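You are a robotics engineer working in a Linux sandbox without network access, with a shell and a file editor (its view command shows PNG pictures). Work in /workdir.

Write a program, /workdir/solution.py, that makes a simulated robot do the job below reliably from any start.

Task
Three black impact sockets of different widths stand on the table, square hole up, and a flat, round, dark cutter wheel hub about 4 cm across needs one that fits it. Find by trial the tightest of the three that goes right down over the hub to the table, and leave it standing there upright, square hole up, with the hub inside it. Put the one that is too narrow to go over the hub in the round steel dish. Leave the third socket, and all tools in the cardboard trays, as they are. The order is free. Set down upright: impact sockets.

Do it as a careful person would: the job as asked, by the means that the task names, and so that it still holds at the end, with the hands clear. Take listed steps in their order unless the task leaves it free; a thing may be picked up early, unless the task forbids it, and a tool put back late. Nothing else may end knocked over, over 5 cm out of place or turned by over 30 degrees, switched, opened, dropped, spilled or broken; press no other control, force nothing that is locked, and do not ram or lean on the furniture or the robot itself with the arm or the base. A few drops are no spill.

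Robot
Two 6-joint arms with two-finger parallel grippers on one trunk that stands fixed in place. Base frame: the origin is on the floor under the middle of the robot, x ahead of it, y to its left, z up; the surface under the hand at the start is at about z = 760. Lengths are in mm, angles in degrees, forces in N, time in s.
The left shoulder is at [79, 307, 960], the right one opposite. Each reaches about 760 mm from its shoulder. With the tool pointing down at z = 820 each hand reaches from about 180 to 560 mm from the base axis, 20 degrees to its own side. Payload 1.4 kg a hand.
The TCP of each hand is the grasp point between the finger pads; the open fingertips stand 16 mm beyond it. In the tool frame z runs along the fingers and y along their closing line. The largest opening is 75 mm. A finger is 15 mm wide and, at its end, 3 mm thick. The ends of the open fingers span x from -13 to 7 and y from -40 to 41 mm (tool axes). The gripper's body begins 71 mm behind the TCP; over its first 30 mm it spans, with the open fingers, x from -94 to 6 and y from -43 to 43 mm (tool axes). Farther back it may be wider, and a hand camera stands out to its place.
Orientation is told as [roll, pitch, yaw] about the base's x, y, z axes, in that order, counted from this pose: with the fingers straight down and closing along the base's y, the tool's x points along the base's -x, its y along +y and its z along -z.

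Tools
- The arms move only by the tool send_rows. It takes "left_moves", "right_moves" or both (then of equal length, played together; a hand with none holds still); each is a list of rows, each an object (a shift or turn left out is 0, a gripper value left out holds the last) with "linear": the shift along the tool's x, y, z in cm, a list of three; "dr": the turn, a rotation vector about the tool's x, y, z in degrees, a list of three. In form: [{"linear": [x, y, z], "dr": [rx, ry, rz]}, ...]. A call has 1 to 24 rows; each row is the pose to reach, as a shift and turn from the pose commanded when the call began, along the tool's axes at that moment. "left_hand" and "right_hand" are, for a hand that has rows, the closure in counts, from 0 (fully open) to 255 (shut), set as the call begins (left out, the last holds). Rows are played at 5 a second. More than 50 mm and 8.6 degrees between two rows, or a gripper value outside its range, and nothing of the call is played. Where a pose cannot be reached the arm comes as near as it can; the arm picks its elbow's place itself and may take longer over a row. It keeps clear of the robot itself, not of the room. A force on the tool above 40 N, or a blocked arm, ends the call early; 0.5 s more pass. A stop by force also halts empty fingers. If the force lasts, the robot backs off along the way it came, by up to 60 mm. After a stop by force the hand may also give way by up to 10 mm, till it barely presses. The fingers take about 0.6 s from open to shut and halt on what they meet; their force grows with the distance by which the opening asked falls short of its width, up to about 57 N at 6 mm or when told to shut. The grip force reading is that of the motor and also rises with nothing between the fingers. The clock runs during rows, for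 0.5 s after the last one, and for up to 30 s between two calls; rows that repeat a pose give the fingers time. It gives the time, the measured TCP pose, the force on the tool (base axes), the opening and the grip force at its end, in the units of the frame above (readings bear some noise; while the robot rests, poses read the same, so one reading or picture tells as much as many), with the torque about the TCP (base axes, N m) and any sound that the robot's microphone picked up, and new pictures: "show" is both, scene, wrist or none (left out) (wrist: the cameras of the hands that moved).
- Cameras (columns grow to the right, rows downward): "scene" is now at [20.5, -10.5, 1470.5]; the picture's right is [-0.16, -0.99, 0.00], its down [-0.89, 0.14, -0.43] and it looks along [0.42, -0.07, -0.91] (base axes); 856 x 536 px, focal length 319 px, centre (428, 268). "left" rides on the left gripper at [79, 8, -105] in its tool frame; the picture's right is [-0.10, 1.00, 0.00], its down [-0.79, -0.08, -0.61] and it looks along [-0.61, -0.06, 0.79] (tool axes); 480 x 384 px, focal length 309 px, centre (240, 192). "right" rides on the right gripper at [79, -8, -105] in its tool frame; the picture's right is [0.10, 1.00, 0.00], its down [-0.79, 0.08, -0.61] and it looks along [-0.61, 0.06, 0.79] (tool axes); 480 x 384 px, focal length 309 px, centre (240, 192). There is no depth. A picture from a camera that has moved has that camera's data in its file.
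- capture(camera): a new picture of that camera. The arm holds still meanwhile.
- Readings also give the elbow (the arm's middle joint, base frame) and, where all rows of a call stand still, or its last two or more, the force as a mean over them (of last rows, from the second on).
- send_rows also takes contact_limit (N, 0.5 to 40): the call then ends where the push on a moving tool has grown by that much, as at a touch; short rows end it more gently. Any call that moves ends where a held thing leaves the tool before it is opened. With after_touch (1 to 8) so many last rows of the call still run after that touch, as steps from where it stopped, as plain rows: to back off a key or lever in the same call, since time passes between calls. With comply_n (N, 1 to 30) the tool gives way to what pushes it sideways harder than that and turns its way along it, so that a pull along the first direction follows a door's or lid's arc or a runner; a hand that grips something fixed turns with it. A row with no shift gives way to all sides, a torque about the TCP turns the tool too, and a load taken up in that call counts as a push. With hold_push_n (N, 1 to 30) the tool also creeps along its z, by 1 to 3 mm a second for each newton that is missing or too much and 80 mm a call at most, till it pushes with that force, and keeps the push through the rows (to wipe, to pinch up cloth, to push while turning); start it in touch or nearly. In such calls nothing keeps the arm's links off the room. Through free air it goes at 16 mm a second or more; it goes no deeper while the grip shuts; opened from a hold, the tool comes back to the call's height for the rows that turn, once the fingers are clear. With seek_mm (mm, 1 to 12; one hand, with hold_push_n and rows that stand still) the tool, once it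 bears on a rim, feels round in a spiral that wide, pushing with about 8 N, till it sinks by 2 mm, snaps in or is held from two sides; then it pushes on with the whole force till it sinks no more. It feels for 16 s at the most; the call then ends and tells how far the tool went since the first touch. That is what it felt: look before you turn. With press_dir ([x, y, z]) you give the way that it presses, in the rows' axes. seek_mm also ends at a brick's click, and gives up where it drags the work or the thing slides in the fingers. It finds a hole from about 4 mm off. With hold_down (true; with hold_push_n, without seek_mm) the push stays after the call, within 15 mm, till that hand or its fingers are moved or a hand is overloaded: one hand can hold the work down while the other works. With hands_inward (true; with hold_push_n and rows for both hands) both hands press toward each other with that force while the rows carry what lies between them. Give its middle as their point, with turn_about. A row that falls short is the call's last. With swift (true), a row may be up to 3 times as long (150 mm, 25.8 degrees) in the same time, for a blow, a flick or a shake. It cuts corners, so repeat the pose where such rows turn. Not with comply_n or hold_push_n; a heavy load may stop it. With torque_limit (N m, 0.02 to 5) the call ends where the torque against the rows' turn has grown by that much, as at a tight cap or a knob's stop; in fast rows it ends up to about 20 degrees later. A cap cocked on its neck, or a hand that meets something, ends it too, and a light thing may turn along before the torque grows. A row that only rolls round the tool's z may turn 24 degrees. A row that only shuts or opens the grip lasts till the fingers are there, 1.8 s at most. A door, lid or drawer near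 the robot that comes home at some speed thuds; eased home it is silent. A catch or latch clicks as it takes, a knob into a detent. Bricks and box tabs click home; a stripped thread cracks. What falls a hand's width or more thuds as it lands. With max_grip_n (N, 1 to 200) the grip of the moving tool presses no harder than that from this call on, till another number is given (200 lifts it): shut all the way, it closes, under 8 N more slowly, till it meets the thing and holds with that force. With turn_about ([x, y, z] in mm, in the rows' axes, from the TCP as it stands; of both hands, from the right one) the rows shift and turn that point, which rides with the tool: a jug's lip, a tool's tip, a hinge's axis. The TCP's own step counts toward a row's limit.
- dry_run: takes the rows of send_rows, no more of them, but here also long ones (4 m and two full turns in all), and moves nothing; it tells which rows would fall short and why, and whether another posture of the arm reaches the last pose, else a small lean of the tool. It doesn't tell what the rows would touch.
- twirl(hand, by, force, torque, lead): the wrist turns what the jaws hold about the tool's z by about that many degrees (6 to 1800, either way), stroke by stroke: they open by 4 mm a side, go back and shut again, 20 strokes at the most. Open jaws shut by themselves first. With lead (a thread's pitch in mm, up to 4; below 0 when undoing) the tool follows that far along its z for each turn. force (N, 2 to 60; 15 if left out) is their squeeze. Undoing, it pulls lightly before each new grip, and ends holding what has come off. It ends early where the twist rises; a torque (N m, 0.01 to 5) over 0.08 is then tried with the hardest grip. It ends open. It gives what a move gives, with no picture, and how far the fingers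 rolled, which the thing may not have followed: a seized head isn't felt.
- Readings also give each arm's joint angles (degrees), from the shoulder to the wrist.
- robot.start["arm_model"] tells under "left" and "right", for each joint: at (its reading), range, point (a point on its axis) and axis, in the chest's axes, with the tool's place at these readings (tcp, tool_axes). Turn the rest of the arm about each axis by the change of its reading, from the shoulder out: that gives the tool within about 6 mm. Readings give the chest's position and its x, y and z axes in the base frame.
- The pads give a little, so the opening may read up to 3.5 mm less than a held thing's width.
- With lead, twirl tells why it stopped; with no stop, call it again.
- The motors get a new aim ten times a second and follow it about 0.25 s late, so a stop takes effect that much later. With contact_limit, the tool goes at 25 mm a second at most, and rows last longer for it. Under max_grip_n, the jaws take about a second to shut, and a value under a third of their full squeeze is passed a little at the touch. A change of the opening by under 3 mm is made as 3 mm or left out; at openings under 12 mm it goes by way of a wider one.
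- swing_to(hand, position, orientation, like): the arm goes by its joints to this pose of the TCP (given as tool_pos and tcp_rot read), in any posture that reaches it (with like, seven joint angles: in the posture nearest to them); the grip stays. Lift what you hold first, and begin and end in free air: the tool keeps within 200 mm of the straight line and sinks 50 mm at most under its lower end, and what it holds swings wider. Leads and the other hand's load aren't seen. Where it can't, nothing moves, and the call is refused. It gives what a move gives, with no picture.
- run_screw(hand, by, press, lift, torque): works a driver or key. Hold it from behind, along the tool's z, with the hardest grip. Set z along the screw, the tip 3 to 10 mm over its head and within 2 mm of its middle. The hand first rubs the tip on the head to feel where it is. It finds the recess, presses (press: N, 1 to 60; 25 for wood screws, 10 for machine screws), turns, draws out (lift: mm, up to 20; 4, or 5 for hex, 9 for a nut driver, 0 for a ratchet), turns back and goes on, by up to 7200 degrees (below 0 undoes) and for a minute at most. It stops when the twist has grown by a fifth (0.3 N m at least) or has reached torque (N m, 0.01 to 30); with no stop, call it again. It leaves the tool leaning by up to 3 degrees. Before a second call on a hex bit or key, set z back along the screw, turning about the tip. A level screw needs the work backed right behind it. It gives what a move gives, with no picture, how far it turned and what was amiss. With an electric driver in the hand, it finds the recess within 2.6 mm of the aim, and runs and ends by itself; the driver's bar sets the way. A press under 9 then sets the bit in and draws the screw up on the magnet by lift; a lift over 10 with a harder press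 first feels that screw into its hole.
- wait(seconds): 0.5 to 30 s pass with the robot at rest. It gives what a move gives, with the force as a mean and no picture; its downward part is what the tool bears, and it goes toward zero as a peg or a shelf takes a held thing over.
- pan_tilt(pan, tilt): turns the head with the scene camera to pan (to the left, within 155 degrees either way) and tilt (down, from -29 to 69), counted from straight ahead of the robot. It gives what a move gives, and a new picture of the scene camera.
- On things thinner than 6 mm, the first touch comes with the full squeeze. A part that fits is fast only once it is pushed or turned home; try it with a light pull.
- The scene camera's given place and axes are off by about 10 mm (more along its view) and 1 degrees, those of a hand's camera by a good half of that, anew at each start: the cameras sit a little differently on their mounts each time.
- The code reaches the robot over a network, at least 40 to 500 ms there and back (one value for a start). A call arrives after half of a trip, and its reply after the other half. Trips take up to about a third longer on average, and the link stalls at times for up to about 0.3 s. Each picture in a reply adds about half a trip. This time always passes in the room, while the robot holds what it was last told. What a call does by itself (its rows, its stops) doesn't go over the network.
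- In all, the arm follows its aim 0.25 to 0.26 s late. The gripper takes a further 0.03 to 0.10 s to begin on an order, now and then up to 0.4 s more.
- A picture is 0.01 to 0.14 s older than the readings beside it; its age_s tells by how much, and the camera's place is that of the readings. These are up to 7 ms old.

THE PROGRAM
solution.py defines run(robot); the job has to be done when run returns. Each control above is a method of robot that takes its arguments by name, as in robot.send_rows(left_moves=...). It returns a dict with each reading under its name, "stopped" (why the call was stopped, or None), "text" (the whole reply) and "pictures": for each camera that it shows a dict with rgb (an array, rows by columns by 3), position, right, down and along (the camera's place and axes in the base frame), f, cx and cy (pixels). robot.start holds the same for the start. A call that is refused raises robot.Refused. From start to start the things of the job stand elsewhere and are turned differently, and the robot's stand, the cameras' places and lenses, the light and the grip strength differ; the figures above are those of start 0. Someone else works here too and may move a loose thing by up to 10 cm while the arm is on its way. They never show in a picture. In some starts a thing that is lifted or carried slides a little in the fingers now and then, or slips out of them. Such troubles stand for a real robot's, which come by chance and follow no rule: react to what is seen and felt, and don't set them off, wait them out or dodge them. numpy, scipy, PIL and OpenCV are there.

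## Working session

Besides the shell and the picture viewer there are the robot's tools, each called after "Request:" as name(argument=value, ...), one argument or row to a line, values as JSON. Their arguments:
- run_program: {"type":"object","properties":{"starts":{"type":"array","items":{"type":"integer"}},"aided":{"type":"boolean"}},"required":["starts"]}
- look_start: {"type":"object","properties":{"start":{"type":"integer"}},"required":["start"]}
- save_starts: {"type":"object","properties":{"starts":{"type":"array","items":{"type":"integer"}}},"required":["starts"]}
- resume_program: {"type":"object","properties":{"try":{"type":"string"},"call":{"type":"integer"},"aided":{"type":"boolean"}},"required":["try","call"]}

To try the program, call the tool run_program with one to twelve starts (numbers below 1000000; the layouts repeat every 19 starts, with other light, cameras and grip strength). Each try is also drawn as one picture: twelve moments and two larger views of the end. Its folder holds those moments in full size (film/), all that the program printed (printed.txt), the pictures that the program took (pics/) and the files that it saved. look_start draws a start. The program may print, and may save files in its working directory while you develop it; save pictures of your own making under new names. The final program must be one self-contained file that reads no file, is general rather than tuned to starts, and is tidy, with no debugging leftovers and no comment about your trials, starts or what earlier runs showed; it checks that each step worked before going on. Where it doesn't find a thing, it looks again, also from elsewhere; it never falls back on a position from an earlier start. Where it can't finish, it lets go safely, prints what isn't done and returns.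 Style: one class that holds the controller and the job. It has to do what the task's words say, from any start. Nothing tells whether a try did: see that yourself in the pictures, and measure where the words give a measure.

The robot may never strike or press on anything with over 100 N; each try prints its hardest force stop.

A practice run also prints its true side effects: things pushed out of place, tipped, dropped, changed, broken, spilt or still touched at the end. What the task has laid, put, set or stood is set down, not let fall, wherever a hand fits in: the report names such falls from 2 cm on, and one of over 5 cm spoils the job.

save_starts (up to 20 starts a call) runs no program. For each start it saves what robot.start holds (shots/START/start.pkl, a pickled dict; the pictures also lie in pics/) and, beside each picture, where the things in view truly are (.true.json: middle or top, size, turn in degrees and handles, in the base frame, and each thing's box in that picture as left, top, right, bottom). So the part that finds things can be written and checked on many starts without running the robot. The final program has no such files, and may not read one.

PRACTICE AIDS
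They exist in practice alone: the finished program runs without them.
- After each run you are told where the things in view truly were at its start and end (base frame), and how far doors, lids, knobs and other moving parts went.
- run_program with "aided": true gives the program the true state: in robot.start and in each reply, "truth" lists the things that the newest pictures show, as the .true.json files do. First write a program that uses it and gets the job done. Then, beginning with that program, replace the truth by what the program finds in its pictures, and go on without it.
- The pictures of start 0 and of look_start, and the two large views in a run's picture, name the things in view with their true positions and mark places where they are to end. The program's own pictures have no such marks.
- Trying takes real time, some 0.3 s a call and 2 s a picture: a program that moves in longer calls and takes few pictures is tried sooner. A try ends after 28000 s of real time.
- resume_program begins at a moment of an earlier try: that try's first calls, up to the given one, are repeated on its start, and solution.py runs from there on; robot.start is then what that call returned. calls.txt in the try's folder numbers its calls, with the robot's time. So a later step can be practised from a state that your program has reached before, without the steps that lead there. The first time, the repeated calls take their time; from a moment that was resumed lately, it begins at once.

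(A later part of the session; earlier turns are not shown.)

View /tmp/m.png

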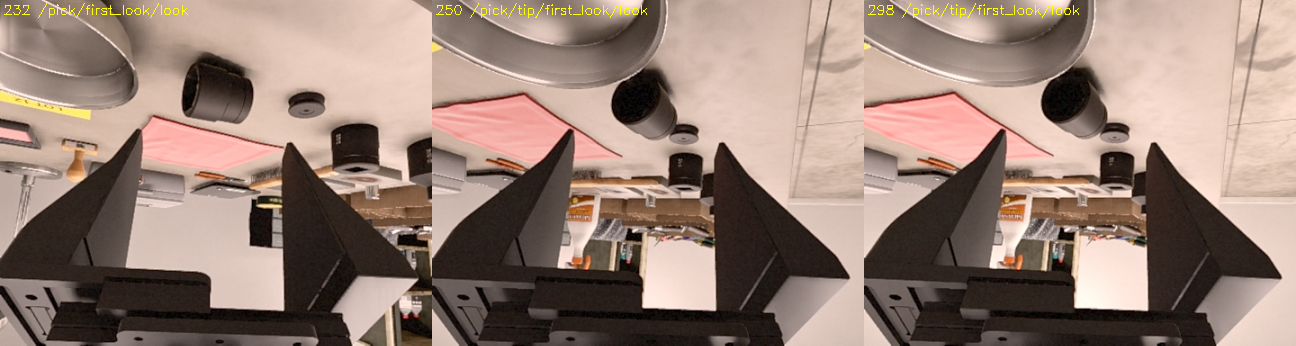

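```bash
cd /workdir; ls; ls dev; wc -l dev/main.py; sed -n 1,330p dev/main.py
```

```text
dev
pics
runs
shots
solution.py
start0
attbench.py
base.py
cal.py
calls.py
chk.py
dishstat.py
dishview.py
dv.py
e1.py
e10.py
e11.py
e12.py
e13.py
e14.py
e15.py
e16.py
e2.py
e3.py
e4.py
e5.py
e6.py
e7.py
e8.py
e9.py
fake.py
fitshow.py
fr.py
hubbench.py
hubmove.py
hubset.py
hubstat.py
id1.py
id2.py
indish.py
indish2.py
indish3.py
jt.py
kin.py
main.py
main_v1.py
main_v2.py
main_v3.py
main_v4.py
main_v5.py
mk.py
mont.py
moved.py
scenestat.py
settle.py
show.py
sightbench.py
sightref.py
sightset.py
sighttest.py
slips.py
sum.py
t1.py
t2.py
t3.py
trackbench.py
trackbench2.py
vis.py
wrap.py
zoom.py
992 dev/main.py
"""Tries impact sockets on a cutter wheel hub, from the narrowest up.

The one that stays on top of the hub goes into the steel dish; the next one is
left standing over the hub. Lengths are in mm, angles in degrees, forces in N.
"""
import cv2
import numpy as np
from scipy.spatial.transform import Rotation as Rot

UP = np.array([0.0, 0.0, 1.0])
TABLE = 760.0

# The parts, as (radius, height) from the foot up.
PROFILES = {
    "narrow": [(23.5, 0), (24.75, 1.2), (24.75, 28.6), (22.65, 31.3), (22.65, 54.3), (20.7, 56)],
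    "middle": [(29.0, 0), (30, 1.1), (30, 25.8), (29.1, 31.2), (29.1, 54.2), (27.3, 56)],
    "wide": [(51, 0), (52, 1), (52, 48), (27, 58), (27, 82), (25, 84)],
    "hub": [(18.6, 0), (19.5, 1.2), (19.5, 2.7), (17.6, 7.2), (19.5, 11.8), (19.5, 13.1), (18.4, 14.5)],
}
RADIUS = {"narrow": 25.0, "middle": 30.0, "wide": 52.0, "hub": 20.0, "dish": 76.0}
HUB_HEIGHT, SOCKET_HEIGHT = 14.0, 56.0
LYING_TILT = 93.0
DISH_RIM, DISH_FLOOR = (73.0, 41.0), (62.5, 13.5)
WEIGHT = {"narrow": 5.5, "middle": 8.4}
GRIP_HEIGHT = {"narrow": 38.0, "middle": 34.0}
PITCHES, BEST_PITCH, FLATTEST_WORK = (26, 32, 38, 44, 48, 52, 55, 58, 61, 64, 67), 44, 55

# The robot. Points are in the tool frame.
SIDES = {"left": 1, "right": -1}
JOINTS = [0, 1, 3, 4, 5, 6]
STIFFNESS = np.array([80.0, 80, 80, 12, 12, 12])  # N m / rad
FRICTION = np.array([0.1, 0.75, 0.5, 0.35, 0.05, 0.05])  # as the joints' lag
EASY_ELBOW, STRAIGHTEST_ELBOW = 48.0, 32.0  # between these the readings grow loose and slow
NEAREST_REACH = 295.0
FINGERS_DOWN = np.diag([-1.0, 1.0, -1.0])
PAD_MIDDLE = np.array([0.0, 0.0, -2.0])
FINGER_OUTLINE = np.array([(5.1, 44.2, -8), (4.9, 40.1, 16), (4.9, 37.4, 16), (-6.9, 37.5, 16), (-27.4, 37.5, -10)])
HAND_BALLS = np.array([(x, s * y, z, r) for s in (1, -1) for x, y, z, r in [
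    (2, 39, 13, 3), (-6, 39, 13, 3), (1, 41, -6, 5), (-18, 41, -6, 5), (-3, 46, -30, 9),
    (-8, 54, -60, 14), (-8, 25, -75, 14), (45, 0, -115, 20), (85, 8, -113, 32), (-50, 0, -105, 46)]], float)

ROUNDS = 20
LOW_CARRY = 14
APPROACH = [(75, 48), (40, 25), (12, 8), (0, 0)]  # (back, up) from the grip
# The socket comes down short of the hub, near rim low, and hooks it: (ahead, height over the hub, lean).
HOVER_AHEAD, HOVER_LEAN = -4.0, 7.0
HOOK = [(-4, 0, 7), (-1, -1, 7), (3, -2, 7), (1.5, -7, 3.5), (0, -12, 0)]
SURVEYS = [(0, 55, 440), (20, 50, 520), (-20, 50, 520)]  # pan, tilt, y of the parked hands


def unit(vectors):
    return vectors / np.maximum(np.linalg.norm(vectors, axis=-1, keepdims=True), 1e-9)


def flat(vector):
    return vector * [1, 1, 0]


def span(vector):
    """Horizontal length."""
    return float(np.hypot(vector[0], vector[1]))


def tilt_of(axis):
    return float(np.degrees(np.arccos(np.clip(axis[2], -1, 1))))


def righting(axis):
    """The smallest rotation that sets this axis upright."""
    return Rot.from_rotvec(unit(np.cross(axis, UP) + [1e-7, 0, 0]) * np.radians(tilt_of(axis))).as_matrix()


def resting(name, axis):
    """The way from a thing's place on the table, below its middle, to its foot."""
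    half = PROFILES[name][-1][1] / 2
    return (half * abs(axis[2]) + RADIUS[name] * span(axis)) * UP - half * axis


def tool_frame(heading, pitch):
    """The tool's axes, with the fingers raised by pitch from straight down toward heading."""
    return Rot.from_euler("yz", [-pitch, heading], degrees=True).as_matrix() @ FINGERS_DOWN


def heading_of(frame):
    return float(np.degrees(np.arctan2(-frame[0, 1], frame[1, 1])))


def pitch_of(frame):
    return 180 - tilt_of(frame[:, 2])


def strain(angles):
    """By how much the elbow is straighter than is easy."""
    return max(0.0, EASY_ELBOW - angles[2])


def between(start, end, parts):
    """Poses at these parts of the straight way from one (position, frame) to another."""
    turn = Rot.from_matrix(end[1] @ start[1].T).as_rotvec()
    return [(start[0] + part * (end[0] - start[0]), Rot.from_rotvec(part * turn).as_matrix() @ start[1])
            for part in parts]


def grid(centre, spans, steps):
    ranges = [np.arange(-int(a / b), int(a / b) + 1) * b for a, b in zip(spans, steps)]
    return centre + np.stack(np.meshgrid(*ranges, indexing="ij"), -1).reshape(-1, 3)


def circle(radius, phi):
    return radius * np.column_stack([np.cos(phi), np.sin(phi), 0 * phi])


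def cone(tilt, count):
    """Axes that are tilted by so much, to all sides."""
    phi = np.linspace(0, 2 * np.pi, count, endpoint=False)
    return list(circle(np.sin(np.radians(tilt)), phi) + np.cos(np.radians(tilt)) * UP)


def surface(profile):
    """Points about 1 mm apart on the solid of revolution with this profile."""
    corners = np.array(profile, float)
    rings = [np.linspace(a, b, int(np.linalg.norm(b - a)) + 1, endpoint=False) for a, b in zip(corners, corners[1:])]
    radius, height = np.vstack(rings + [corners[-1:]]).T
    phi = np.linspace(0, 2 * np.pi, 180, endpoint=False)[:, None]
    return np.stack([radius * np.cos(phi), radius * np.sin(phi), height + 0 * phi], -1).reshape(-1, 3)


SURFACES = {name: surface(profile) for name, profile in PROFILES.items()}
FALLEN = cone(17, 6) + cone(LYING_TILT, 16) + [-UP]


def make_view(picture):
    """A picture's brightness and thin bright lines, with its camera."""
    rgb = np.asarray(picture["rgb"], np.float32)
    grey = cv2.GaussianBlur(0.5 * (rgb.max(2) + rgb.mean(2)), (0, 0), 0.6)
    ridges = np.clip(cv2.morphologyEx(grey, cv2.MORPH_TOPHAT, np.ones((5, 5))) / 20, 0, 1)
    return {"grey": grey, "shine": cv2.GaussianBlur(ridges, (0, 0), 0.9),
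            "eye": np.array(picture["position"], float),
            "axes": Rot.from_matrix([picture["right"], picture["down"], picture["along"]]).as_matrix(),
            "f": picture["f"], "centre": np.array([picture["cx"], picture["cy"]]) - 0.5}


def project(view, points):
    local = (points - view["eye"]) @ view["axes"].T
    return view["f"] * local[..., :2] / np.maximum(local[..., 2:], 1.0) + view["centre"]


def sample(view, pixels, layer="grey"):
    """Values at a table of pixels; NaN outside the picture and where it is hidden."""
    return np.vstack([cv2.remap(view[layer], part.astype(np.float32), None, cv2.INTER_LINEAR, borderValue=np.nan)
                      for part in np.array_split(pixels, len(pixels) // 30000 + 1)])


def hide(view, polygon):
    """The view with this polygon blanked out."""
    mask = cv2.fillPoly(np.zeros(view["grey"].shape, np.uint8), [np.round(polygon).astype(np.int32)], 1)
    return dict(view, grey=np.where(mask > 0, np.float32(np.nan), view["grey"]))


def hide_wall(view, dish):
    """The view with the near wall of the dish blanked out."""
    base = dish + circle(DISH_RIM[0], np.arctan2(*(view["eye"] - dish)[1::-1]) + np.linspace(-1, 1, 12))
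    return hide(view, project(view, np.vstack([base + (DISH_RIM[1] + 3) * UP, base[::-1]])))


def outline(view, name, foot, axis=UP, count=120):
    """The thing's points on its outline (counted from its foot), their pixels and outward normals."""
    points = SURFACES[name] @ righting(axis)
    pixels = project(view, foot + points)
    offset = pixels - project(view, foot + axis * PROFILES[name][-1][1] / 2)
    sector = (np.arctan2(offset[:, 1], offset[:, 0]) / (2 * np.pi) % 1 * count).astype(int)
    order = np.lexsort((-np.hypot(*offset.T), sector))
    keep = order[np.unique(sector[order], return_index=True)[1]]
    along = np.roll(pixels[keep], -1, 0) - np.roll(pixels[keep], 1, 0)
    return points[keep], pixels[keep], unit(along[:, ::-1] * [1, -1])


def edge_merits(view, pixels, normals, gap):
    outer, inner = sample(view, pixels + gap * normals), sample(view, pixels - gap * normals)
    return np.clip(2.5 * (outer - inner) / (outer + inner + 20), -0.3, 1)


def shape_merits(view, name, feet, axis=UP, gap=1.5, dark=90):
    """How well a dark thing of this shape explains the picture at each of these neighbouring places."""
    points, _, normals = outline(view, name, feet.mean(0), axis, 48)
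    pixels = project(view, feet[:, None] + points)
    middle = pixels.mean(1, keepdims=True)
    body = np.fmax(sample(view, 0.75 * pixels + 0.25 * middle), sample(view, 0.35 * pixels + 0.65 * middle))
    merits = edge_merits(view, pixels, normals, gap) - np.nan_to_num(np.clip((body - dark) / 60, 0, 1))
    return np.nansum(merits, 1) / np.maximum(np.isfinite(merits).sum(1), 0.7 * len(points))


def shine_merits(view, feet):
    """How well the picture shows the dish's two shiny rings, with smooth ground beside them."""
    away = np.arctan2(*(feet.mean(0) - view["eye"])[1::-1])

    def shine(radius, height, arc=np.pi, count=48):
        ring = circle(radius, away + np.linspace(-arc, arc, count, endpoint=False)) + height * UP
        return np.nan_to_num(sample(view, project(view, feet[:, None] + ring), "shine")).mean(1)

    rings = 0.65 * shine(*DISH_RIM) + 0.35 * shine(*DISH_FLOOR, 1.2, 20)
    ground = 0.6 * shine(DISH_RIM[0] + 14, DISH_RIM[1]) + 0.4 * shine(DISH_FLOOR[0] - 14, DISH_FLOOR[1], 1.2, 20)
    return rings - ground


def ring_merits(view, feet, gap):
    """How well the picture shows the edges of the dish's rim and floor."""
    phi, merits = np.linspace(0, 2 * np.pi, 60, endpoint=False), []
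    for radius, height in ((DISH_RIM[0] + 1.5, DISH_RIM[1]), (DISH_RIM[0] - 1.5, DISH_RIM[1]), DISH_FLOOR):
        pixels = project(view, feet[:, None] + circle(radius, phi) + height * UP)
        along = gap * unit(np.roll(pixels, 1, 1) - np.roll(pixels, -1, 1))
        across, lengthwise = [np.clip(np.abs(sample(view, pixels + way) - sample(view, pixels - way)) / 25, 0, 1)
                              for way in (along[..., ::-1] * [1, -1], along)]
        merits.append(np.nansum(across - lengthwise, 1) / np.maximum(np.isfinite(across - lengthwise).sum(1), 15))
    return np.mean(merits, 0)


def peaks(feet, merits, count, apart):
    """The best places that lie at least so far apart."""
    merits, found = merits.copy(), []
    for _ in range(count):
        found.append(feet[merits.argmax()])
        merits[np.linalg.norm(feet - found[-1], axis=1) < apart] = -np.inf
    return found


def candidates(view, name, axis=UP):
    """The likeliest places of the thing on the table, as (merit, place, axis)."""
    def merits(places, gap):
        if name == "dish":
            return shine_merits(view, places)
        return shape_merits(view, name, places + resting(name, axis), axis, gap)

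    blocks = grid(np.array([600, 0, TABLE]), (300, 600, 0), (100, 100, 1))
    cells = [grid(block, (48, 48, 0), (4, 4, 1)) for block in blocks]
    found = []
    for place in peaks(np.vstack(cells), np.concatenate([merits(cell, 1.5) for cell in cells]), 6, 40):
        near = grid(place, (4, 4, 0), (1, 1, 1))
        fine = merits(near, 1.0) + (ring_merits(view, near, 1.0) if name == "dish" else 0)
        found.append((fine.max(), near[fine.argmax()], axis))
    return found


def find_edges(view, pixels, normals, reach):
    """For each pixel: the way along its normal to a dark-to-light edge, its contrast, and whether it is in view."""
    steps = np.arange(-reach - 2, reach + 2.1, 0.5)
    tangents = normals[:, ::-1] * [1, -1]
    line = pixels[:, None] + steps[:, None] * normals[:, None]
    values = np.mean([sample(view, line + k * tangents[:, None]) for k in (-1, 0, 1)], 0)
    seen = np.isfinite(values).all(1)
    values = np.nan_to_num(values)
    slope = values[:, 4:] - values[:, :-4]
    before, here, after, steps = slope[:, 1:-3], slope[:, 2:-2], slope[:, 3:-1], steps[4:-4]
    contrast = np.where((here >= before) & (here > after), here / (values[:, :-8] + 25), 0)
    best = np.arange(len(pixels)), (contrast * np.exp(-0.5 * (steps / reach) ** 2)).argmax(1)
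    curve = np.minimum(before[best] - 2 * here[best] + after[best], -1e-6)
    shift = steps[best[1]] + 0.25 * np.clip((before[best] - after[best]) / curve, -1, 1)
    return shift, np.maximum(contrast[best], 0), seen


def fit(view, name, foot, axis=UP, lean=4.0, rise=30.0, gripped=False, reaches=(9, 6, 4, 3, 2, 2)):
    """Fits the thing's foot and axis to its outline; lean and rise are how far axis and height may be off.
    A lit top has misleading edges: it counts only where the sides or the foot are hidden."""
    first_foot, first_axis = foot, axis
    stiffness = 1 / np.array([30.0, 30.0, rise, np.radians(lean), np.radians(lean)]) ** 2
    for reach in reaches:
        points, pixels, normals = outline(view, name, foot, axis)
        shift, contrast, seen = find_edges(view, pixels, normals, reach)
        heights, top = points @ axis, PROFILES[name][-1][1]
        above = heights if axis[2] > 0 else top - heights
        if gripped:
            seen &= (heights < 24) | (heights > 53)
        elif abs(axis[2]) > 0.8 and np.sum(seen & (above < 5)) > 10:
            seen &= above < 0.92 * top
        sides = righting(axis)[:2]
        moves = [0.1 * way for way in np.eye(3)]
        moves += [0.002 * (np.outer(heights, way) - np.outer(points @ way, axis)) for way in sides]
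        slopes = np.column_stack([((project(view, foot + points + move) - pixels) * normals).sum(1) for move in moves])
        slopes /= [0.1, 0.1, 0.1, 0.002, 0.002]
        drift, step = np.r_[foot - first_foot, sides @ (axis - first_axis)], np.zeros(5)
        for width in np.geomspace(reach, 0.5, 6):
            weight = 4 * seen * np.minimum(2 * contrast, 1) ** 2 / (1 + ((shift - slopes @ step) / width) ** 2) ** 2
            normal = slopes.T @ (weight[:, None] * slopes) + np.diag(stiffness)
            step = np.linalg.solve(normal, slopes.T @ (weight * shift) - stiffness * drift)
        foot, axis = foot + step[:3], unit(axis + step[3:] @ sides)
    misses, count = np.abs(shift - slopes @ step)[seen & (contrast > 0.15)], max(seen.sum(), 1)
    return {"foot": foot, "axis": axis, "outline": pixels, "agreed": np.sum(misses < 0.9),
            "support": np.sum(misses < 0.9) / count, "match": np.exp(-(misses / 0.5) ** 2).sum() / count,
            "spread": float(np.sqrt(np.trace(np.linalg.inv(normal)[:3, :3])))}


def credible(found):
    return found["support"] > 0.62 and found["agreed"] >= 18


def locate(view, name, foot, spans, axis=UP, **options):
    """The best fit of the thing within so far of foot, or None where the picture does not bear it out."""
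    cells = [grid(cell, (12, 12, spans[2]), (4, 4, 2.5))
             for cell in grid(foot, (spans[0], spans[1], 0), (28, 28, 1))]
    merits = np.concatenate([shape_merits(view, name, cell, axis, 3.0, 170) for cell in cells])
    fits = [fit(view, name, start, axis, **options) for start in peaks(np.vstack(cells), merits, 5, 7)]
    best = max(fits, key=lambda found: found["agreed"] * found["support"] ** 2)
    return best if credible(best) else None


def mount_error(view):
    """The shift of the fingertips from where this view (in the tool frame) expects them, or None."""
    edges = list(zip(FINGER_OUTLINE, FINGER_OUTLINE[1:], (10, 2, 4, 6)))
    points = np.vstack([np.linspace(a, b, count + 2)[1:-1] for a, b, count in edges])
    ahead = np.vstack([np.tile(0.01 * (b - a), (count, 1)) for a, b, count in edges])
    points, ahead = np.vstack([points, points * [1, -1, 1]]), np.vstack([ahead, ahead * [-1, 1, -1]])
    normals = unit(project(view, points + ahead) - project(view, points))[:, ::-1] * [-1, 1]
    shift = np.zeros(3)
    for spans, steps, gap in (((14, 14, 32), (1, 1, 2), 2.5), ((1.5, 1.5, 3), (0.25, 0.25, 0.5), 1.0)):
        shifts = shift + grid(np.zeros(3), spans, steps) @ view["axes"]
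        merits = np.nan_to_num(edge_merits(view, project(view, shifts[:, None] + points), normals, gap)).mean(1)
        shift = shifts[merits.argmax()]
    return shift if merits.max() > 0.3 else None


class SocketJob:
    """The controller of the two soft arms, and the job. A step that fails raises RuntimeError."""

    def __init__(self, robot):
        self.robot = robot
        self.last = robot.start
        self.arms = {side: self.model_arm(side) for side in SIDES}
        self.places = {}
        self.hub_home = None
        self.approaches = []  # (side, place, heading) of each try to pick a socket up
```

```bash
cd /workdir; sed -n 330,680p dev/main.py
```

```text
        self.approaches = []  # (side, place, heading) of each try to pick a socket up
        self.side = None
        self.held = None
        self.too_narrow = False
        self.dished = False
        self.seated = False

    # Kinematics

    def model_arm(self, side):
        start = self.robot.start
        model, chest = start["arm_model"][side], np.array(start["chest position"])
        angles = np.array(model["at"])[JOINTS]
        limits = np.array(model["range"], float)[JOINTS] + [3, -3]
        limits[2, 0] = STRAIGHTEST_ELBOW
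        position, frame = self.reading(side)
        view = make_view(start["pictures"][side])
        return {"at": angles, "limits": limits, "points": np.array(model["point"])[JOINTS] + chest,
                "axes": unit(np.array(model["axis"])[JOINTS]), "tcp": np.array(model["tcp"]) + chest,
                "frame": Rot.from_matrix(np.array(model["tool_axes"]).T).as_matrix(),
                "bend": np.eye(3), "levelled": False,  # from the tool's frame as read to its frame as seen
                "bias": np.zeros(3),  # from where the scene camera sees a thing to where this arm finds it
                "goal": angles, "trim": np.zeros(6), "way": np.zeros(6), "load": 0.0, "parked": None,
                "eye": frame.T @ (view["eye"] - position), "optics": view["axes"] @ frame,
                "eye_shift": np.zeros(3), "backdrop": view["grey"]}

    def reading(self, side):
        turn = Rot.from_euler("xyz", self.last[side + "_tcp_rot"], degrees=True).as_matrix()
        return np.array(self.last[side + "_tool_pos"], float), turn @ FINGERS_DOWN

    def pose(self, side):
        position, frame = self.reading(side)
        return position, frame @ self.arms[side]["bend"]

    def forward(self, side, angles):
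        """The tool's position, its frame and the Jacobian at these joint angles."""
        arm = self.arms[side]
        turns = Rot.from_rotvec(arm["axes"] * np.radians(angles - arm["at"])[:, None]).as_matrix()
        frame, origin, points, axes = np.eye(3), np.zeros(3), [], []
        for turn, point, axis in zip(turns, arm["points"], arm["axes"]):
            points.append(frame @ point + origin)
            axes.append(frame @ axis)
            origin, frame = origin + frame @ (point - turn @ point), frame @ turn
        tcp = frame @ arm["tcp"] + origin
        return tcp, frame @ arm["frame"] @ arm["bend"], np.hstack([np.cross(axes, tcp - np.array(points)), axes]).T

    def solve(self, side, pose, angles):
        """Joint angles that come nearest to the pose, and by how much they miss it."""
        scale, (low, high) = np.array([1, 1, 1, 200, 200, 200.0]), self.arms[side]["limits"].T
        for _ in range(25):
            position, frame, jacobian = self.forward(side, angles)
            error = scale * np.r_[pose[0] - position, Rot.from_matrix(pose[1] @ frame.T).as_rotvec()]
            step = np.linalg.lstsq(scale[:, None] * jacobian, error, rcond=1e-3)[0]
            free = ~(((angles <= low) & (step < 0)) | ((angles >= high) & (step > 0)))
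            step = np.degrees(np.linalg.lstsq(scale[:, None] * jacobian * free, error, rcond=1e-3)[0])
            if np.abs(step).max() < 0.002:
                break
            angles = np.clip(angles + step * min(1, 25 / np.abs(step).max()), low, high)
        return angles, np.linalg.norm(error)

    def measured_angles(self, side):
        return np.array(self.last[side + "_joint angles"], float)[JOINTS]

    def goal(self, side):
        return self.forward(side, self.arms[side]["goal"])[:2]

    def joint_way(self, side, pose, stride):
        """Poses on the way to this one when all joints turn evenly, by so many degrees at most."""
        arm = self.arms[side]
        angles = self.solve(side, pose, arm["at"])[0]
        count = int(np.abs(angles - arm["goal"]).max() / stride) + 2
        return [self.forward(side, step)[:2] for step in np.linspace(arm["goal"], angles, count)]

    # Motion

    def move(self, side, pose, load=None, stride=25.0, free=True):
        """Goes straight to the pose, or as near as the arm reaches, in short steps; the load changes on the way."""
        arm = self.arms[side]
        start, before = self.goal(side), arm["load"]
        load = before if load is None else load
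        turn = np.degrees(Rot.from_matrix(pose[1] @ start[1].T).magnitude())
        count = int(np.ceil(max(np.linalg.norm(pose[0] - start[0]) / stride, turn / 12, abs(load - before) / 3, 1)))
        parts = np.arange(1, count + 1) / count
        for part, waypoint in zip(parts, between(start, pose, parts)):
            angles, miss = self.solve(side, waypoint, arm["goal"])
            if miss > 30:
                raise RuntimeError("the %s arm cannot reach that far" % side)
            arm.update(load=before + part * (load - before), parked=None)
            for step in np.linspace(arm["goal"], angles, 2 + int(abs(strain(angles) - strain(arm["goal"])) / 4))[1:]:
                self.aim(side, step, free)

    def aim(self, side, angles, free):
        """Aims past these joint angles by the joints' sag and friction.
        In free air, what the joints still lag is made up for at the next step."""
        arm = self.arms[side]
        ahead = angles - (self.measured_angles(side) if free else arm["goal"])
        arm.update(goal=angles, way=np.where(np.abs(ahead) > 0.2, np.sign(ahead), arm["way"]))
        sag = np.degrees(-self.forward(side, angles)[2][2] / 1000 * arm["load"] / STIFFNESS)
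        self.swing(side, angles - sag - arm["trim"] + arm["way"] * FRICTION)
        if free:
            arm["trim"] = np.clip(arm["trim"] + 0.5 * (self.measured_angles(side) - angles), -1.5, 1.5)

    def swing(self, side, angles):
        """One step in joint space: rows would take a loaded arm's sag for a blockage."""
        position, frame, _ = self.forward(side, angles)
        orientation = Rot.from_matrix(frame @ self.arms[side]["bend"].T @ FINGERS_DOWN).as_euler("xyz", degrees=True)
        self.take(side, self.robot.swing_to(hand=side, position=position.tolist(), orientation=orientation.tolist(),
                                            like=np.insert(angles, 2, 0).tolist()))

    def take(self, side, reply):
        """Books a move's reply and checks that it ran through with the socket still in hand."""
        self.last = reply
        if self.held and not self.gripping():
            self.check_grip()
        if reply["stopped"]:
            self.rest(side)
            raise RuntimeError(str(reply["stopped"]))

    def gripping(self):
        return self.last[self.side + "_gripper_width"] > 30 and self.last[self.side + "_grasp_force"] > 10

    def check_grip(self):
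        """Lets the fingers settle and checks that they still hold the socket."""
        self.last = self.robot.wait(seconds=0.7)
        if not self.gripping():
            self.held = None
            self.fingers(self.side, 0)
            self.rest(self.side)
            raise RuntimeError("the socket left the fingers")

    def rest(self, side):
        """Takes the pose that the arm has got to as its goal."""
        arm = self.arms[side]
        arm.update(goal=self.measured_angles(side), trim=np.zeros(6), way=np.zeros(6),
                   load=arm["load"] if self.held else 0.0)

    def fingers(self, side, closure):
        rows = [{"linear": [0, 0, 0], "dr": [0, 0, 0]}] * 5
        self.take(side, self.robot.send_rows(**{side + "_moves": rows, side + "_hand": closure}))
        return self.last[side + "_gripper_width"]

    def park(self, side, out):
        """Lifts the empty hand and takes it out of the scene camera's way."""
        arm = self.arms[side]
        if arm["parked"] == out:
            return
        position, frame = self.goal(side)
        if position[2] < TABLE + 130:
            self.move(side, self.standing_off(side, (flat(position) + (TABLE + 140) * UP, frame), 40, 0), stride=40)
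        if self.last[side + "_gripper_width"] < 70:
            self.fingers(side, 0)
        parked = np.array([340, SIDES[side] * out, TABLE + 280]), tool_frame(SIDES[side] * 30, 22)
        for position, frame in self.joint_way(side, parked, 11)[1:]:
            self.move(side, (np.maximum(position, [-np.inf, -np.inf, TABLE + 135]), frame), stride=90)
        arm["parked"] = out

    # Seeing

    def look(self, side):
        """The hand camera's view, placed by the fingertips and levelled by what stood upright in it."""
        arm = self.arms[side]
        self.take(side, self.robot.wait(seconds=0.5 + 0.1 * strain(arm["goal"])))
        view = make_view(self.robot.capture(camera=side)["pictures"][side])
        if self.last[side + "_gripper_width"] > 73 and arm["backdrop"] is not None:
            arm["backdrop"] = np.maximum(arm["backdrop"], view["grey"])
            shift = mount_error(dict(view, grey=arm["backdrop"], eye=arm["eye"], axes=arm["optics"]))
            if shift is not None:
                arm["eye_shift"] = -shift
        position, frame = self.pose(side)
        return dict(view, eye=position + frame @ (arm["eye"] + arm["eye_shift"]), axes=arm["optics"] @ frame.T)

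    def level(self, side, found, most):
        """Takes a socket that stands or lies true within so many degrees to do so exactly, and corrects the arm."""
        error = min(tilt_of(found["axis"]) - np.array([0, LYING_TILT, 180]), key=abs)
        if abs(error) > most:
            return found["foot"], found["axis"]
        arm, (position, frame) = self.arms[side], self.pose(side)
        turn = Rot.from_rotvec(unit(np.cross(found["axis"], UP)) * error, degrees=True).as_matrix()
        arm.update(bend=arm["bend"] @ frame.T @ turn @ frame, levelled=arm["levelled"] or found["axis"][2] > 0.9)
        return position + turn @ (found["foot"] - position), turn @ found["axis"]

    def likeliest(self, view, name, places, axes):
        """The best (merit, place, axis) of the thing in this view, given the places of those found before it."""
        options = [option for axis in axes for option in candidates(view, name, axis)]
        if places and name != "wide":
            options = [(merit - min(span(place - other) for other in places.values()) // 250 * 0.2, place, axis)
                       for merit, place, axis in options]
        if name == "hub" and name in self.places:
            options = [(merit - (span(place - self.places[name]) > 150), place, axis) for merit, place, axis in options]
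        if name == "narrow" and "dish" in places:
            inside = grid(places["dish"] + DISH_FLOOR[1] * UP, (36, 36, 0), (2, 2, 1))
            merits = shape_merits(view, name, inside)
            hole = sample(view, project(view, inside[:, None] + grid(SOCKET_HEIGHT * UP, (5, 5, 0), (5, 5, 1))))
            options.append((merits.max() + 0.4, inside[(merits - hole.mean(1) / 50).argmax()], UP))
        return max(options, key=lambda option: option[0])

    def read_table(self, view):
        """The places of the job's things that this view shows. A hub that a socket hides keeps its place."""
        places = {}
        for name, least in (("dish", 0.48), ("wide", 0.65), ("middle", 0.72), ("narrow", 0.8), ("hub", 0.82)):
            merit, place, axis = self.likeliest(view, name, places, [UP])
            if merit < least and name in WEIGHT and self.places:
                merit, place, axis = self.likeliest(view, name, places, cone(17, 6) + cone(90, 16)[:8] + [-UP])
                least = 0.65
            if merit > least:
                places[name] = place
                if name != "dish":
                    view = hide(view, outline(view, name, place + resting(name, axis), axis)[1])
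        if "hub" in self.places and any(span(places[name] - self.places["hub"]) < 70 for name in set(WEIGHT) & set(places)):
            places.setdefault("hub", self.places["hub"])
        return places

    def survey(self):
        """Finds all five things, looking again with head and hands elsewhere if need be."""
        for pan, tilt, out in SURVEYS:
            for side in sorted(SIDES, key=lambda name: name != self.side):
                self.park(side, out)
            self.last = self.robot.pan_tilt(pan=pan, tilt=tilt)
            places = self.read_table(make_view(self.last["pictures"]["scene"]))
            missing = {"dish", *PROFILES} - set(places)
            if not missing:
                self.hub_home = self.hub_home if self.places else places["hub"]
                self.places = places
                return
        raise RuntimeError("not found: " + ", ".join(sorted(missing)))

    def in_hand(self, view):
        """Measures anew how the socket sits in the fingers; gives the view without it."""
        held, (position, frame) = self.held, self.pose(self.side)
        foot, axis = position + frame @ held["foot"], frame @ held["axis"]
        found = fit(view, held["name"], foot, axis, lean=2.0, gripped=True, reaches=(4, 3, 2, 2))
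        if found["support"] < 0.55:
            tipped = [Rot.from_rotvec(frame[:, 1] * angle, degrees=True).apply(axis) for angle in (0, -10, 10, -20, 20)]
            fits = [locate(view, held["name"], foot + GRIP_HEIGHT[held["name"]] * (axis - way), (0, 0, 18), way, lean=6.0, gripped=True)
                    for way in tipped]
            found = max([found] + [other for other in fits if other], key=lambda other: other["support"])
        if found["support"] < 0.45:
            self.check_grip()
            return view
        held.update(foot=frame.T @ (found["foot"] - position), axis=frame.T @ found["axis"])
        return hide(view, found["outline"])

    def mouth(self):
        position, frame = self.pose(self.side)
        return position + frame @ self.held["foot"]

    # Planning

    def room(self, points, radii, ignore):
        """The least room between these balls and the things on the table."""
        height = points[..., 2] - TABLE
        room = (height - radii + 20).min()
        for name, foot in self.places.items():
            if name == ignore:
                continue
            distance = np.linalg.norm(points[..., :2] - foot[:2], axis=-1)
            if name == "dish":
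                gaps = [(np.abs(distance - DISH_RIM[0] + 3) - 6, height - DISH_RIM[1] - 1),
                        (distance - DISH_FLOOR[0], height - DISH_FLOOR[1])]
            else:
                gaps = [(distance - radius, height - top) for radius, top in PROFILES[name]]
            for beside, above in gaps:
                apart = np.hypot(np.maximum(beside, 0), np.maximum(above, 0)) + np.minimum(np.maximum(beside, above), 0)
                room = min(room, (apart - radii).min())
        return room

    def clearance(self, poses, ignore, balls=HAND_BALLS):
        """The least room that the hand keeps at these poses."""
        return self.room(np.array([position + balls[:, :3] @ frame.T for position, frame in poses]), balls[:, 3], ignore)

    def least_rise(self, position, frame):
        """The hand's height at which its socket touches the table, and how far above that both clear everything."""
        held, bias = self.held, self.arms[self.side]["bias"]
        rim = circle(RADIUS[held["name"]], np.linspace(0, 2 * np.pi, 16)) @ righting(held["axis"]) + held["foot"]
        rims = np.vstack([rim, rim + SOCKET_HEIGHT * held["axis"]])
        balls = np.vstack([HAND_BALLS, np.column_stack([rims, np.zeros(len(rims))])])
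        ground = TABLE - (rims @ frame[2]).min()
        for rise in range(LOW_CARRY, 100, 3):
            if self.clearance([(flat(position - bias) + (ground + rise) * UP, frame)], held["name"], balls) > 10 + rise / 12:
                break
        return ground + bias[2], rise

    @staticmethod
    def grip_pose(name, foot, frame, axis=UP):
        """The hand round the socket's nearer end; the flatter it lies, the higher it must be for its camera."""
        reach = max(GRIP_HEIGHT[name], 34 + 1.2 * (pitch_of(frame) - 50)) - SOCKET_HEIGHT / 2
        return foot + (SOCKET_HEIGHT / 2 - np.copysign(reach, axis @ frame[:, 2])) * axis - frame @ PAD_MIDDLE, frame

    def standing_off(self, side, pose, back, up):
        """The pose drawn back and up; higher instead, where it would come too near the shoulder."""
        way, shoulder = unit(flat(pose[1][:, 2])), self.arms[side]["points"][0]
        lacking = np.clip(NEAREST_REACH - span(pose[0] - back * way - shoulder), 0, 0.7 * back)
        return pose[0] - (back - lacking) * way + (up + 0.4 * lacking) * UP, pose[1]

    def best_heading(self, side, name, place, pitch, axis=UP, offsets=range(-60, 61, 10)):
        """(cost, heading, strain) of the best way to hold the socket at place with this arm and pitch.
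        A lying socket is taken lengthwise, best from its top."""
        arm, foot = self.arms[side], place + resting(name, axis)
        away = place - arm["points"][0]
        options, best = [], (np.inf, 0.0, np.inf)
        for offset in offsets if span(away) < 780 else ():
            heading = np.degrees(np.arctan2(away[1], away[0])) + offset
            grip = self.grip_pose(name, foot, tool_frame(heading, pitch), axis)
            way = unit(flat(grip[1][:, 2]))
            crowding = max(0.0, 22 - self.clearance([self.standing_off(side, grip, *step) for step in APPROACH], name))
            hidden = self.room(place - 25 * way + np.outer(np.arange(0, 100, 8), 0.45 * UP - way), 0, name) < 2
            tries = sum(side == other and span(place - where) < 20 and abs(heading - before) < 15
                        for other, where, before in self.approaches)
            cost = 0.3 * abs(offset) + 0.05 * span(away) + 0.15 * crowding ** 2 + 80 * hidden + 40 * tries
            if span(axis) > 0.7:
                askew = abs(np.cross(axis, way)[2])
                cost += (400 * askew ** 2 + 300 * (axis @ way > 0)) if askew < 0.55 else np.inf
            options.append((cost, heading))
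        for cost, heading in sorted(options):
            if cost < best[0]:
                pose = self.grip_pose(name, foot + arm["bias"] + 25 * UP, tool_frame(heading, pitch), axis)
                angles, miss = self.solve(side, pose, arm["at"])
                if miss < 28:
                    best = min(best, (cost + 1.5 * strain(angles) ** 2 + 100 * miss, heading, strain(angles) + miss))
        return best

    def plan(self, name, stops, sides=SIDES):
        """The arm and tool frames that best suit the socket's place and its stops; no frame for a stop too far."""
        options = []
        for side in sides:
            for pitch in PITCHES:
                total, heading, _ = self.best_heading(side, name, self.places[name], pitch)
                frames = [tool_frame(heading, pitch)]
                for stop, forfeit in zip(stops, (400, 200)):
                    cost, heading, strained = self.best_heading(side, name, stop, pitch)
                    workable = strained < 8 and pitch <= FLATTEST_WORK
                    total += cost if workable else forfeit
                    frames.append(tool_frame(heading, pitch) if workable else None)
                options.append((total + 0.8 * abs(pitch - BEST_PITCH), side, frames))
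        total, side, frames = min(options, key=lambda option: option[0])
        if not np.isfinite(total):
            raise RuntimeError("the %s socket is out of reach" % name)
        return side, frames

    def plan_tip(self, name, place, axis, sides=SIDES):
        """(cost, arm, tool frame) of the best way to take the fallen socket at place."""
        pitch = 45 if span(axis) > 0.7 else 53
        (cost, heading, _), side = min((self.best_heading(side, name, place, pitch, axis, range(-90, 91, 10)), side)
                                       for side in sides)
        return cost, side, tool_frame(heading, pitch)

    def free_spots(self):
        """Places for the held socket on the table between dish and wide socket."""
        line = np.linspace(self.places["dish"], self.places["wide"], 36)
        spots = np.vstack([line + [shift, 0, 0] for shift in (-20, 20)])
        for name, place in self.places.items():
```

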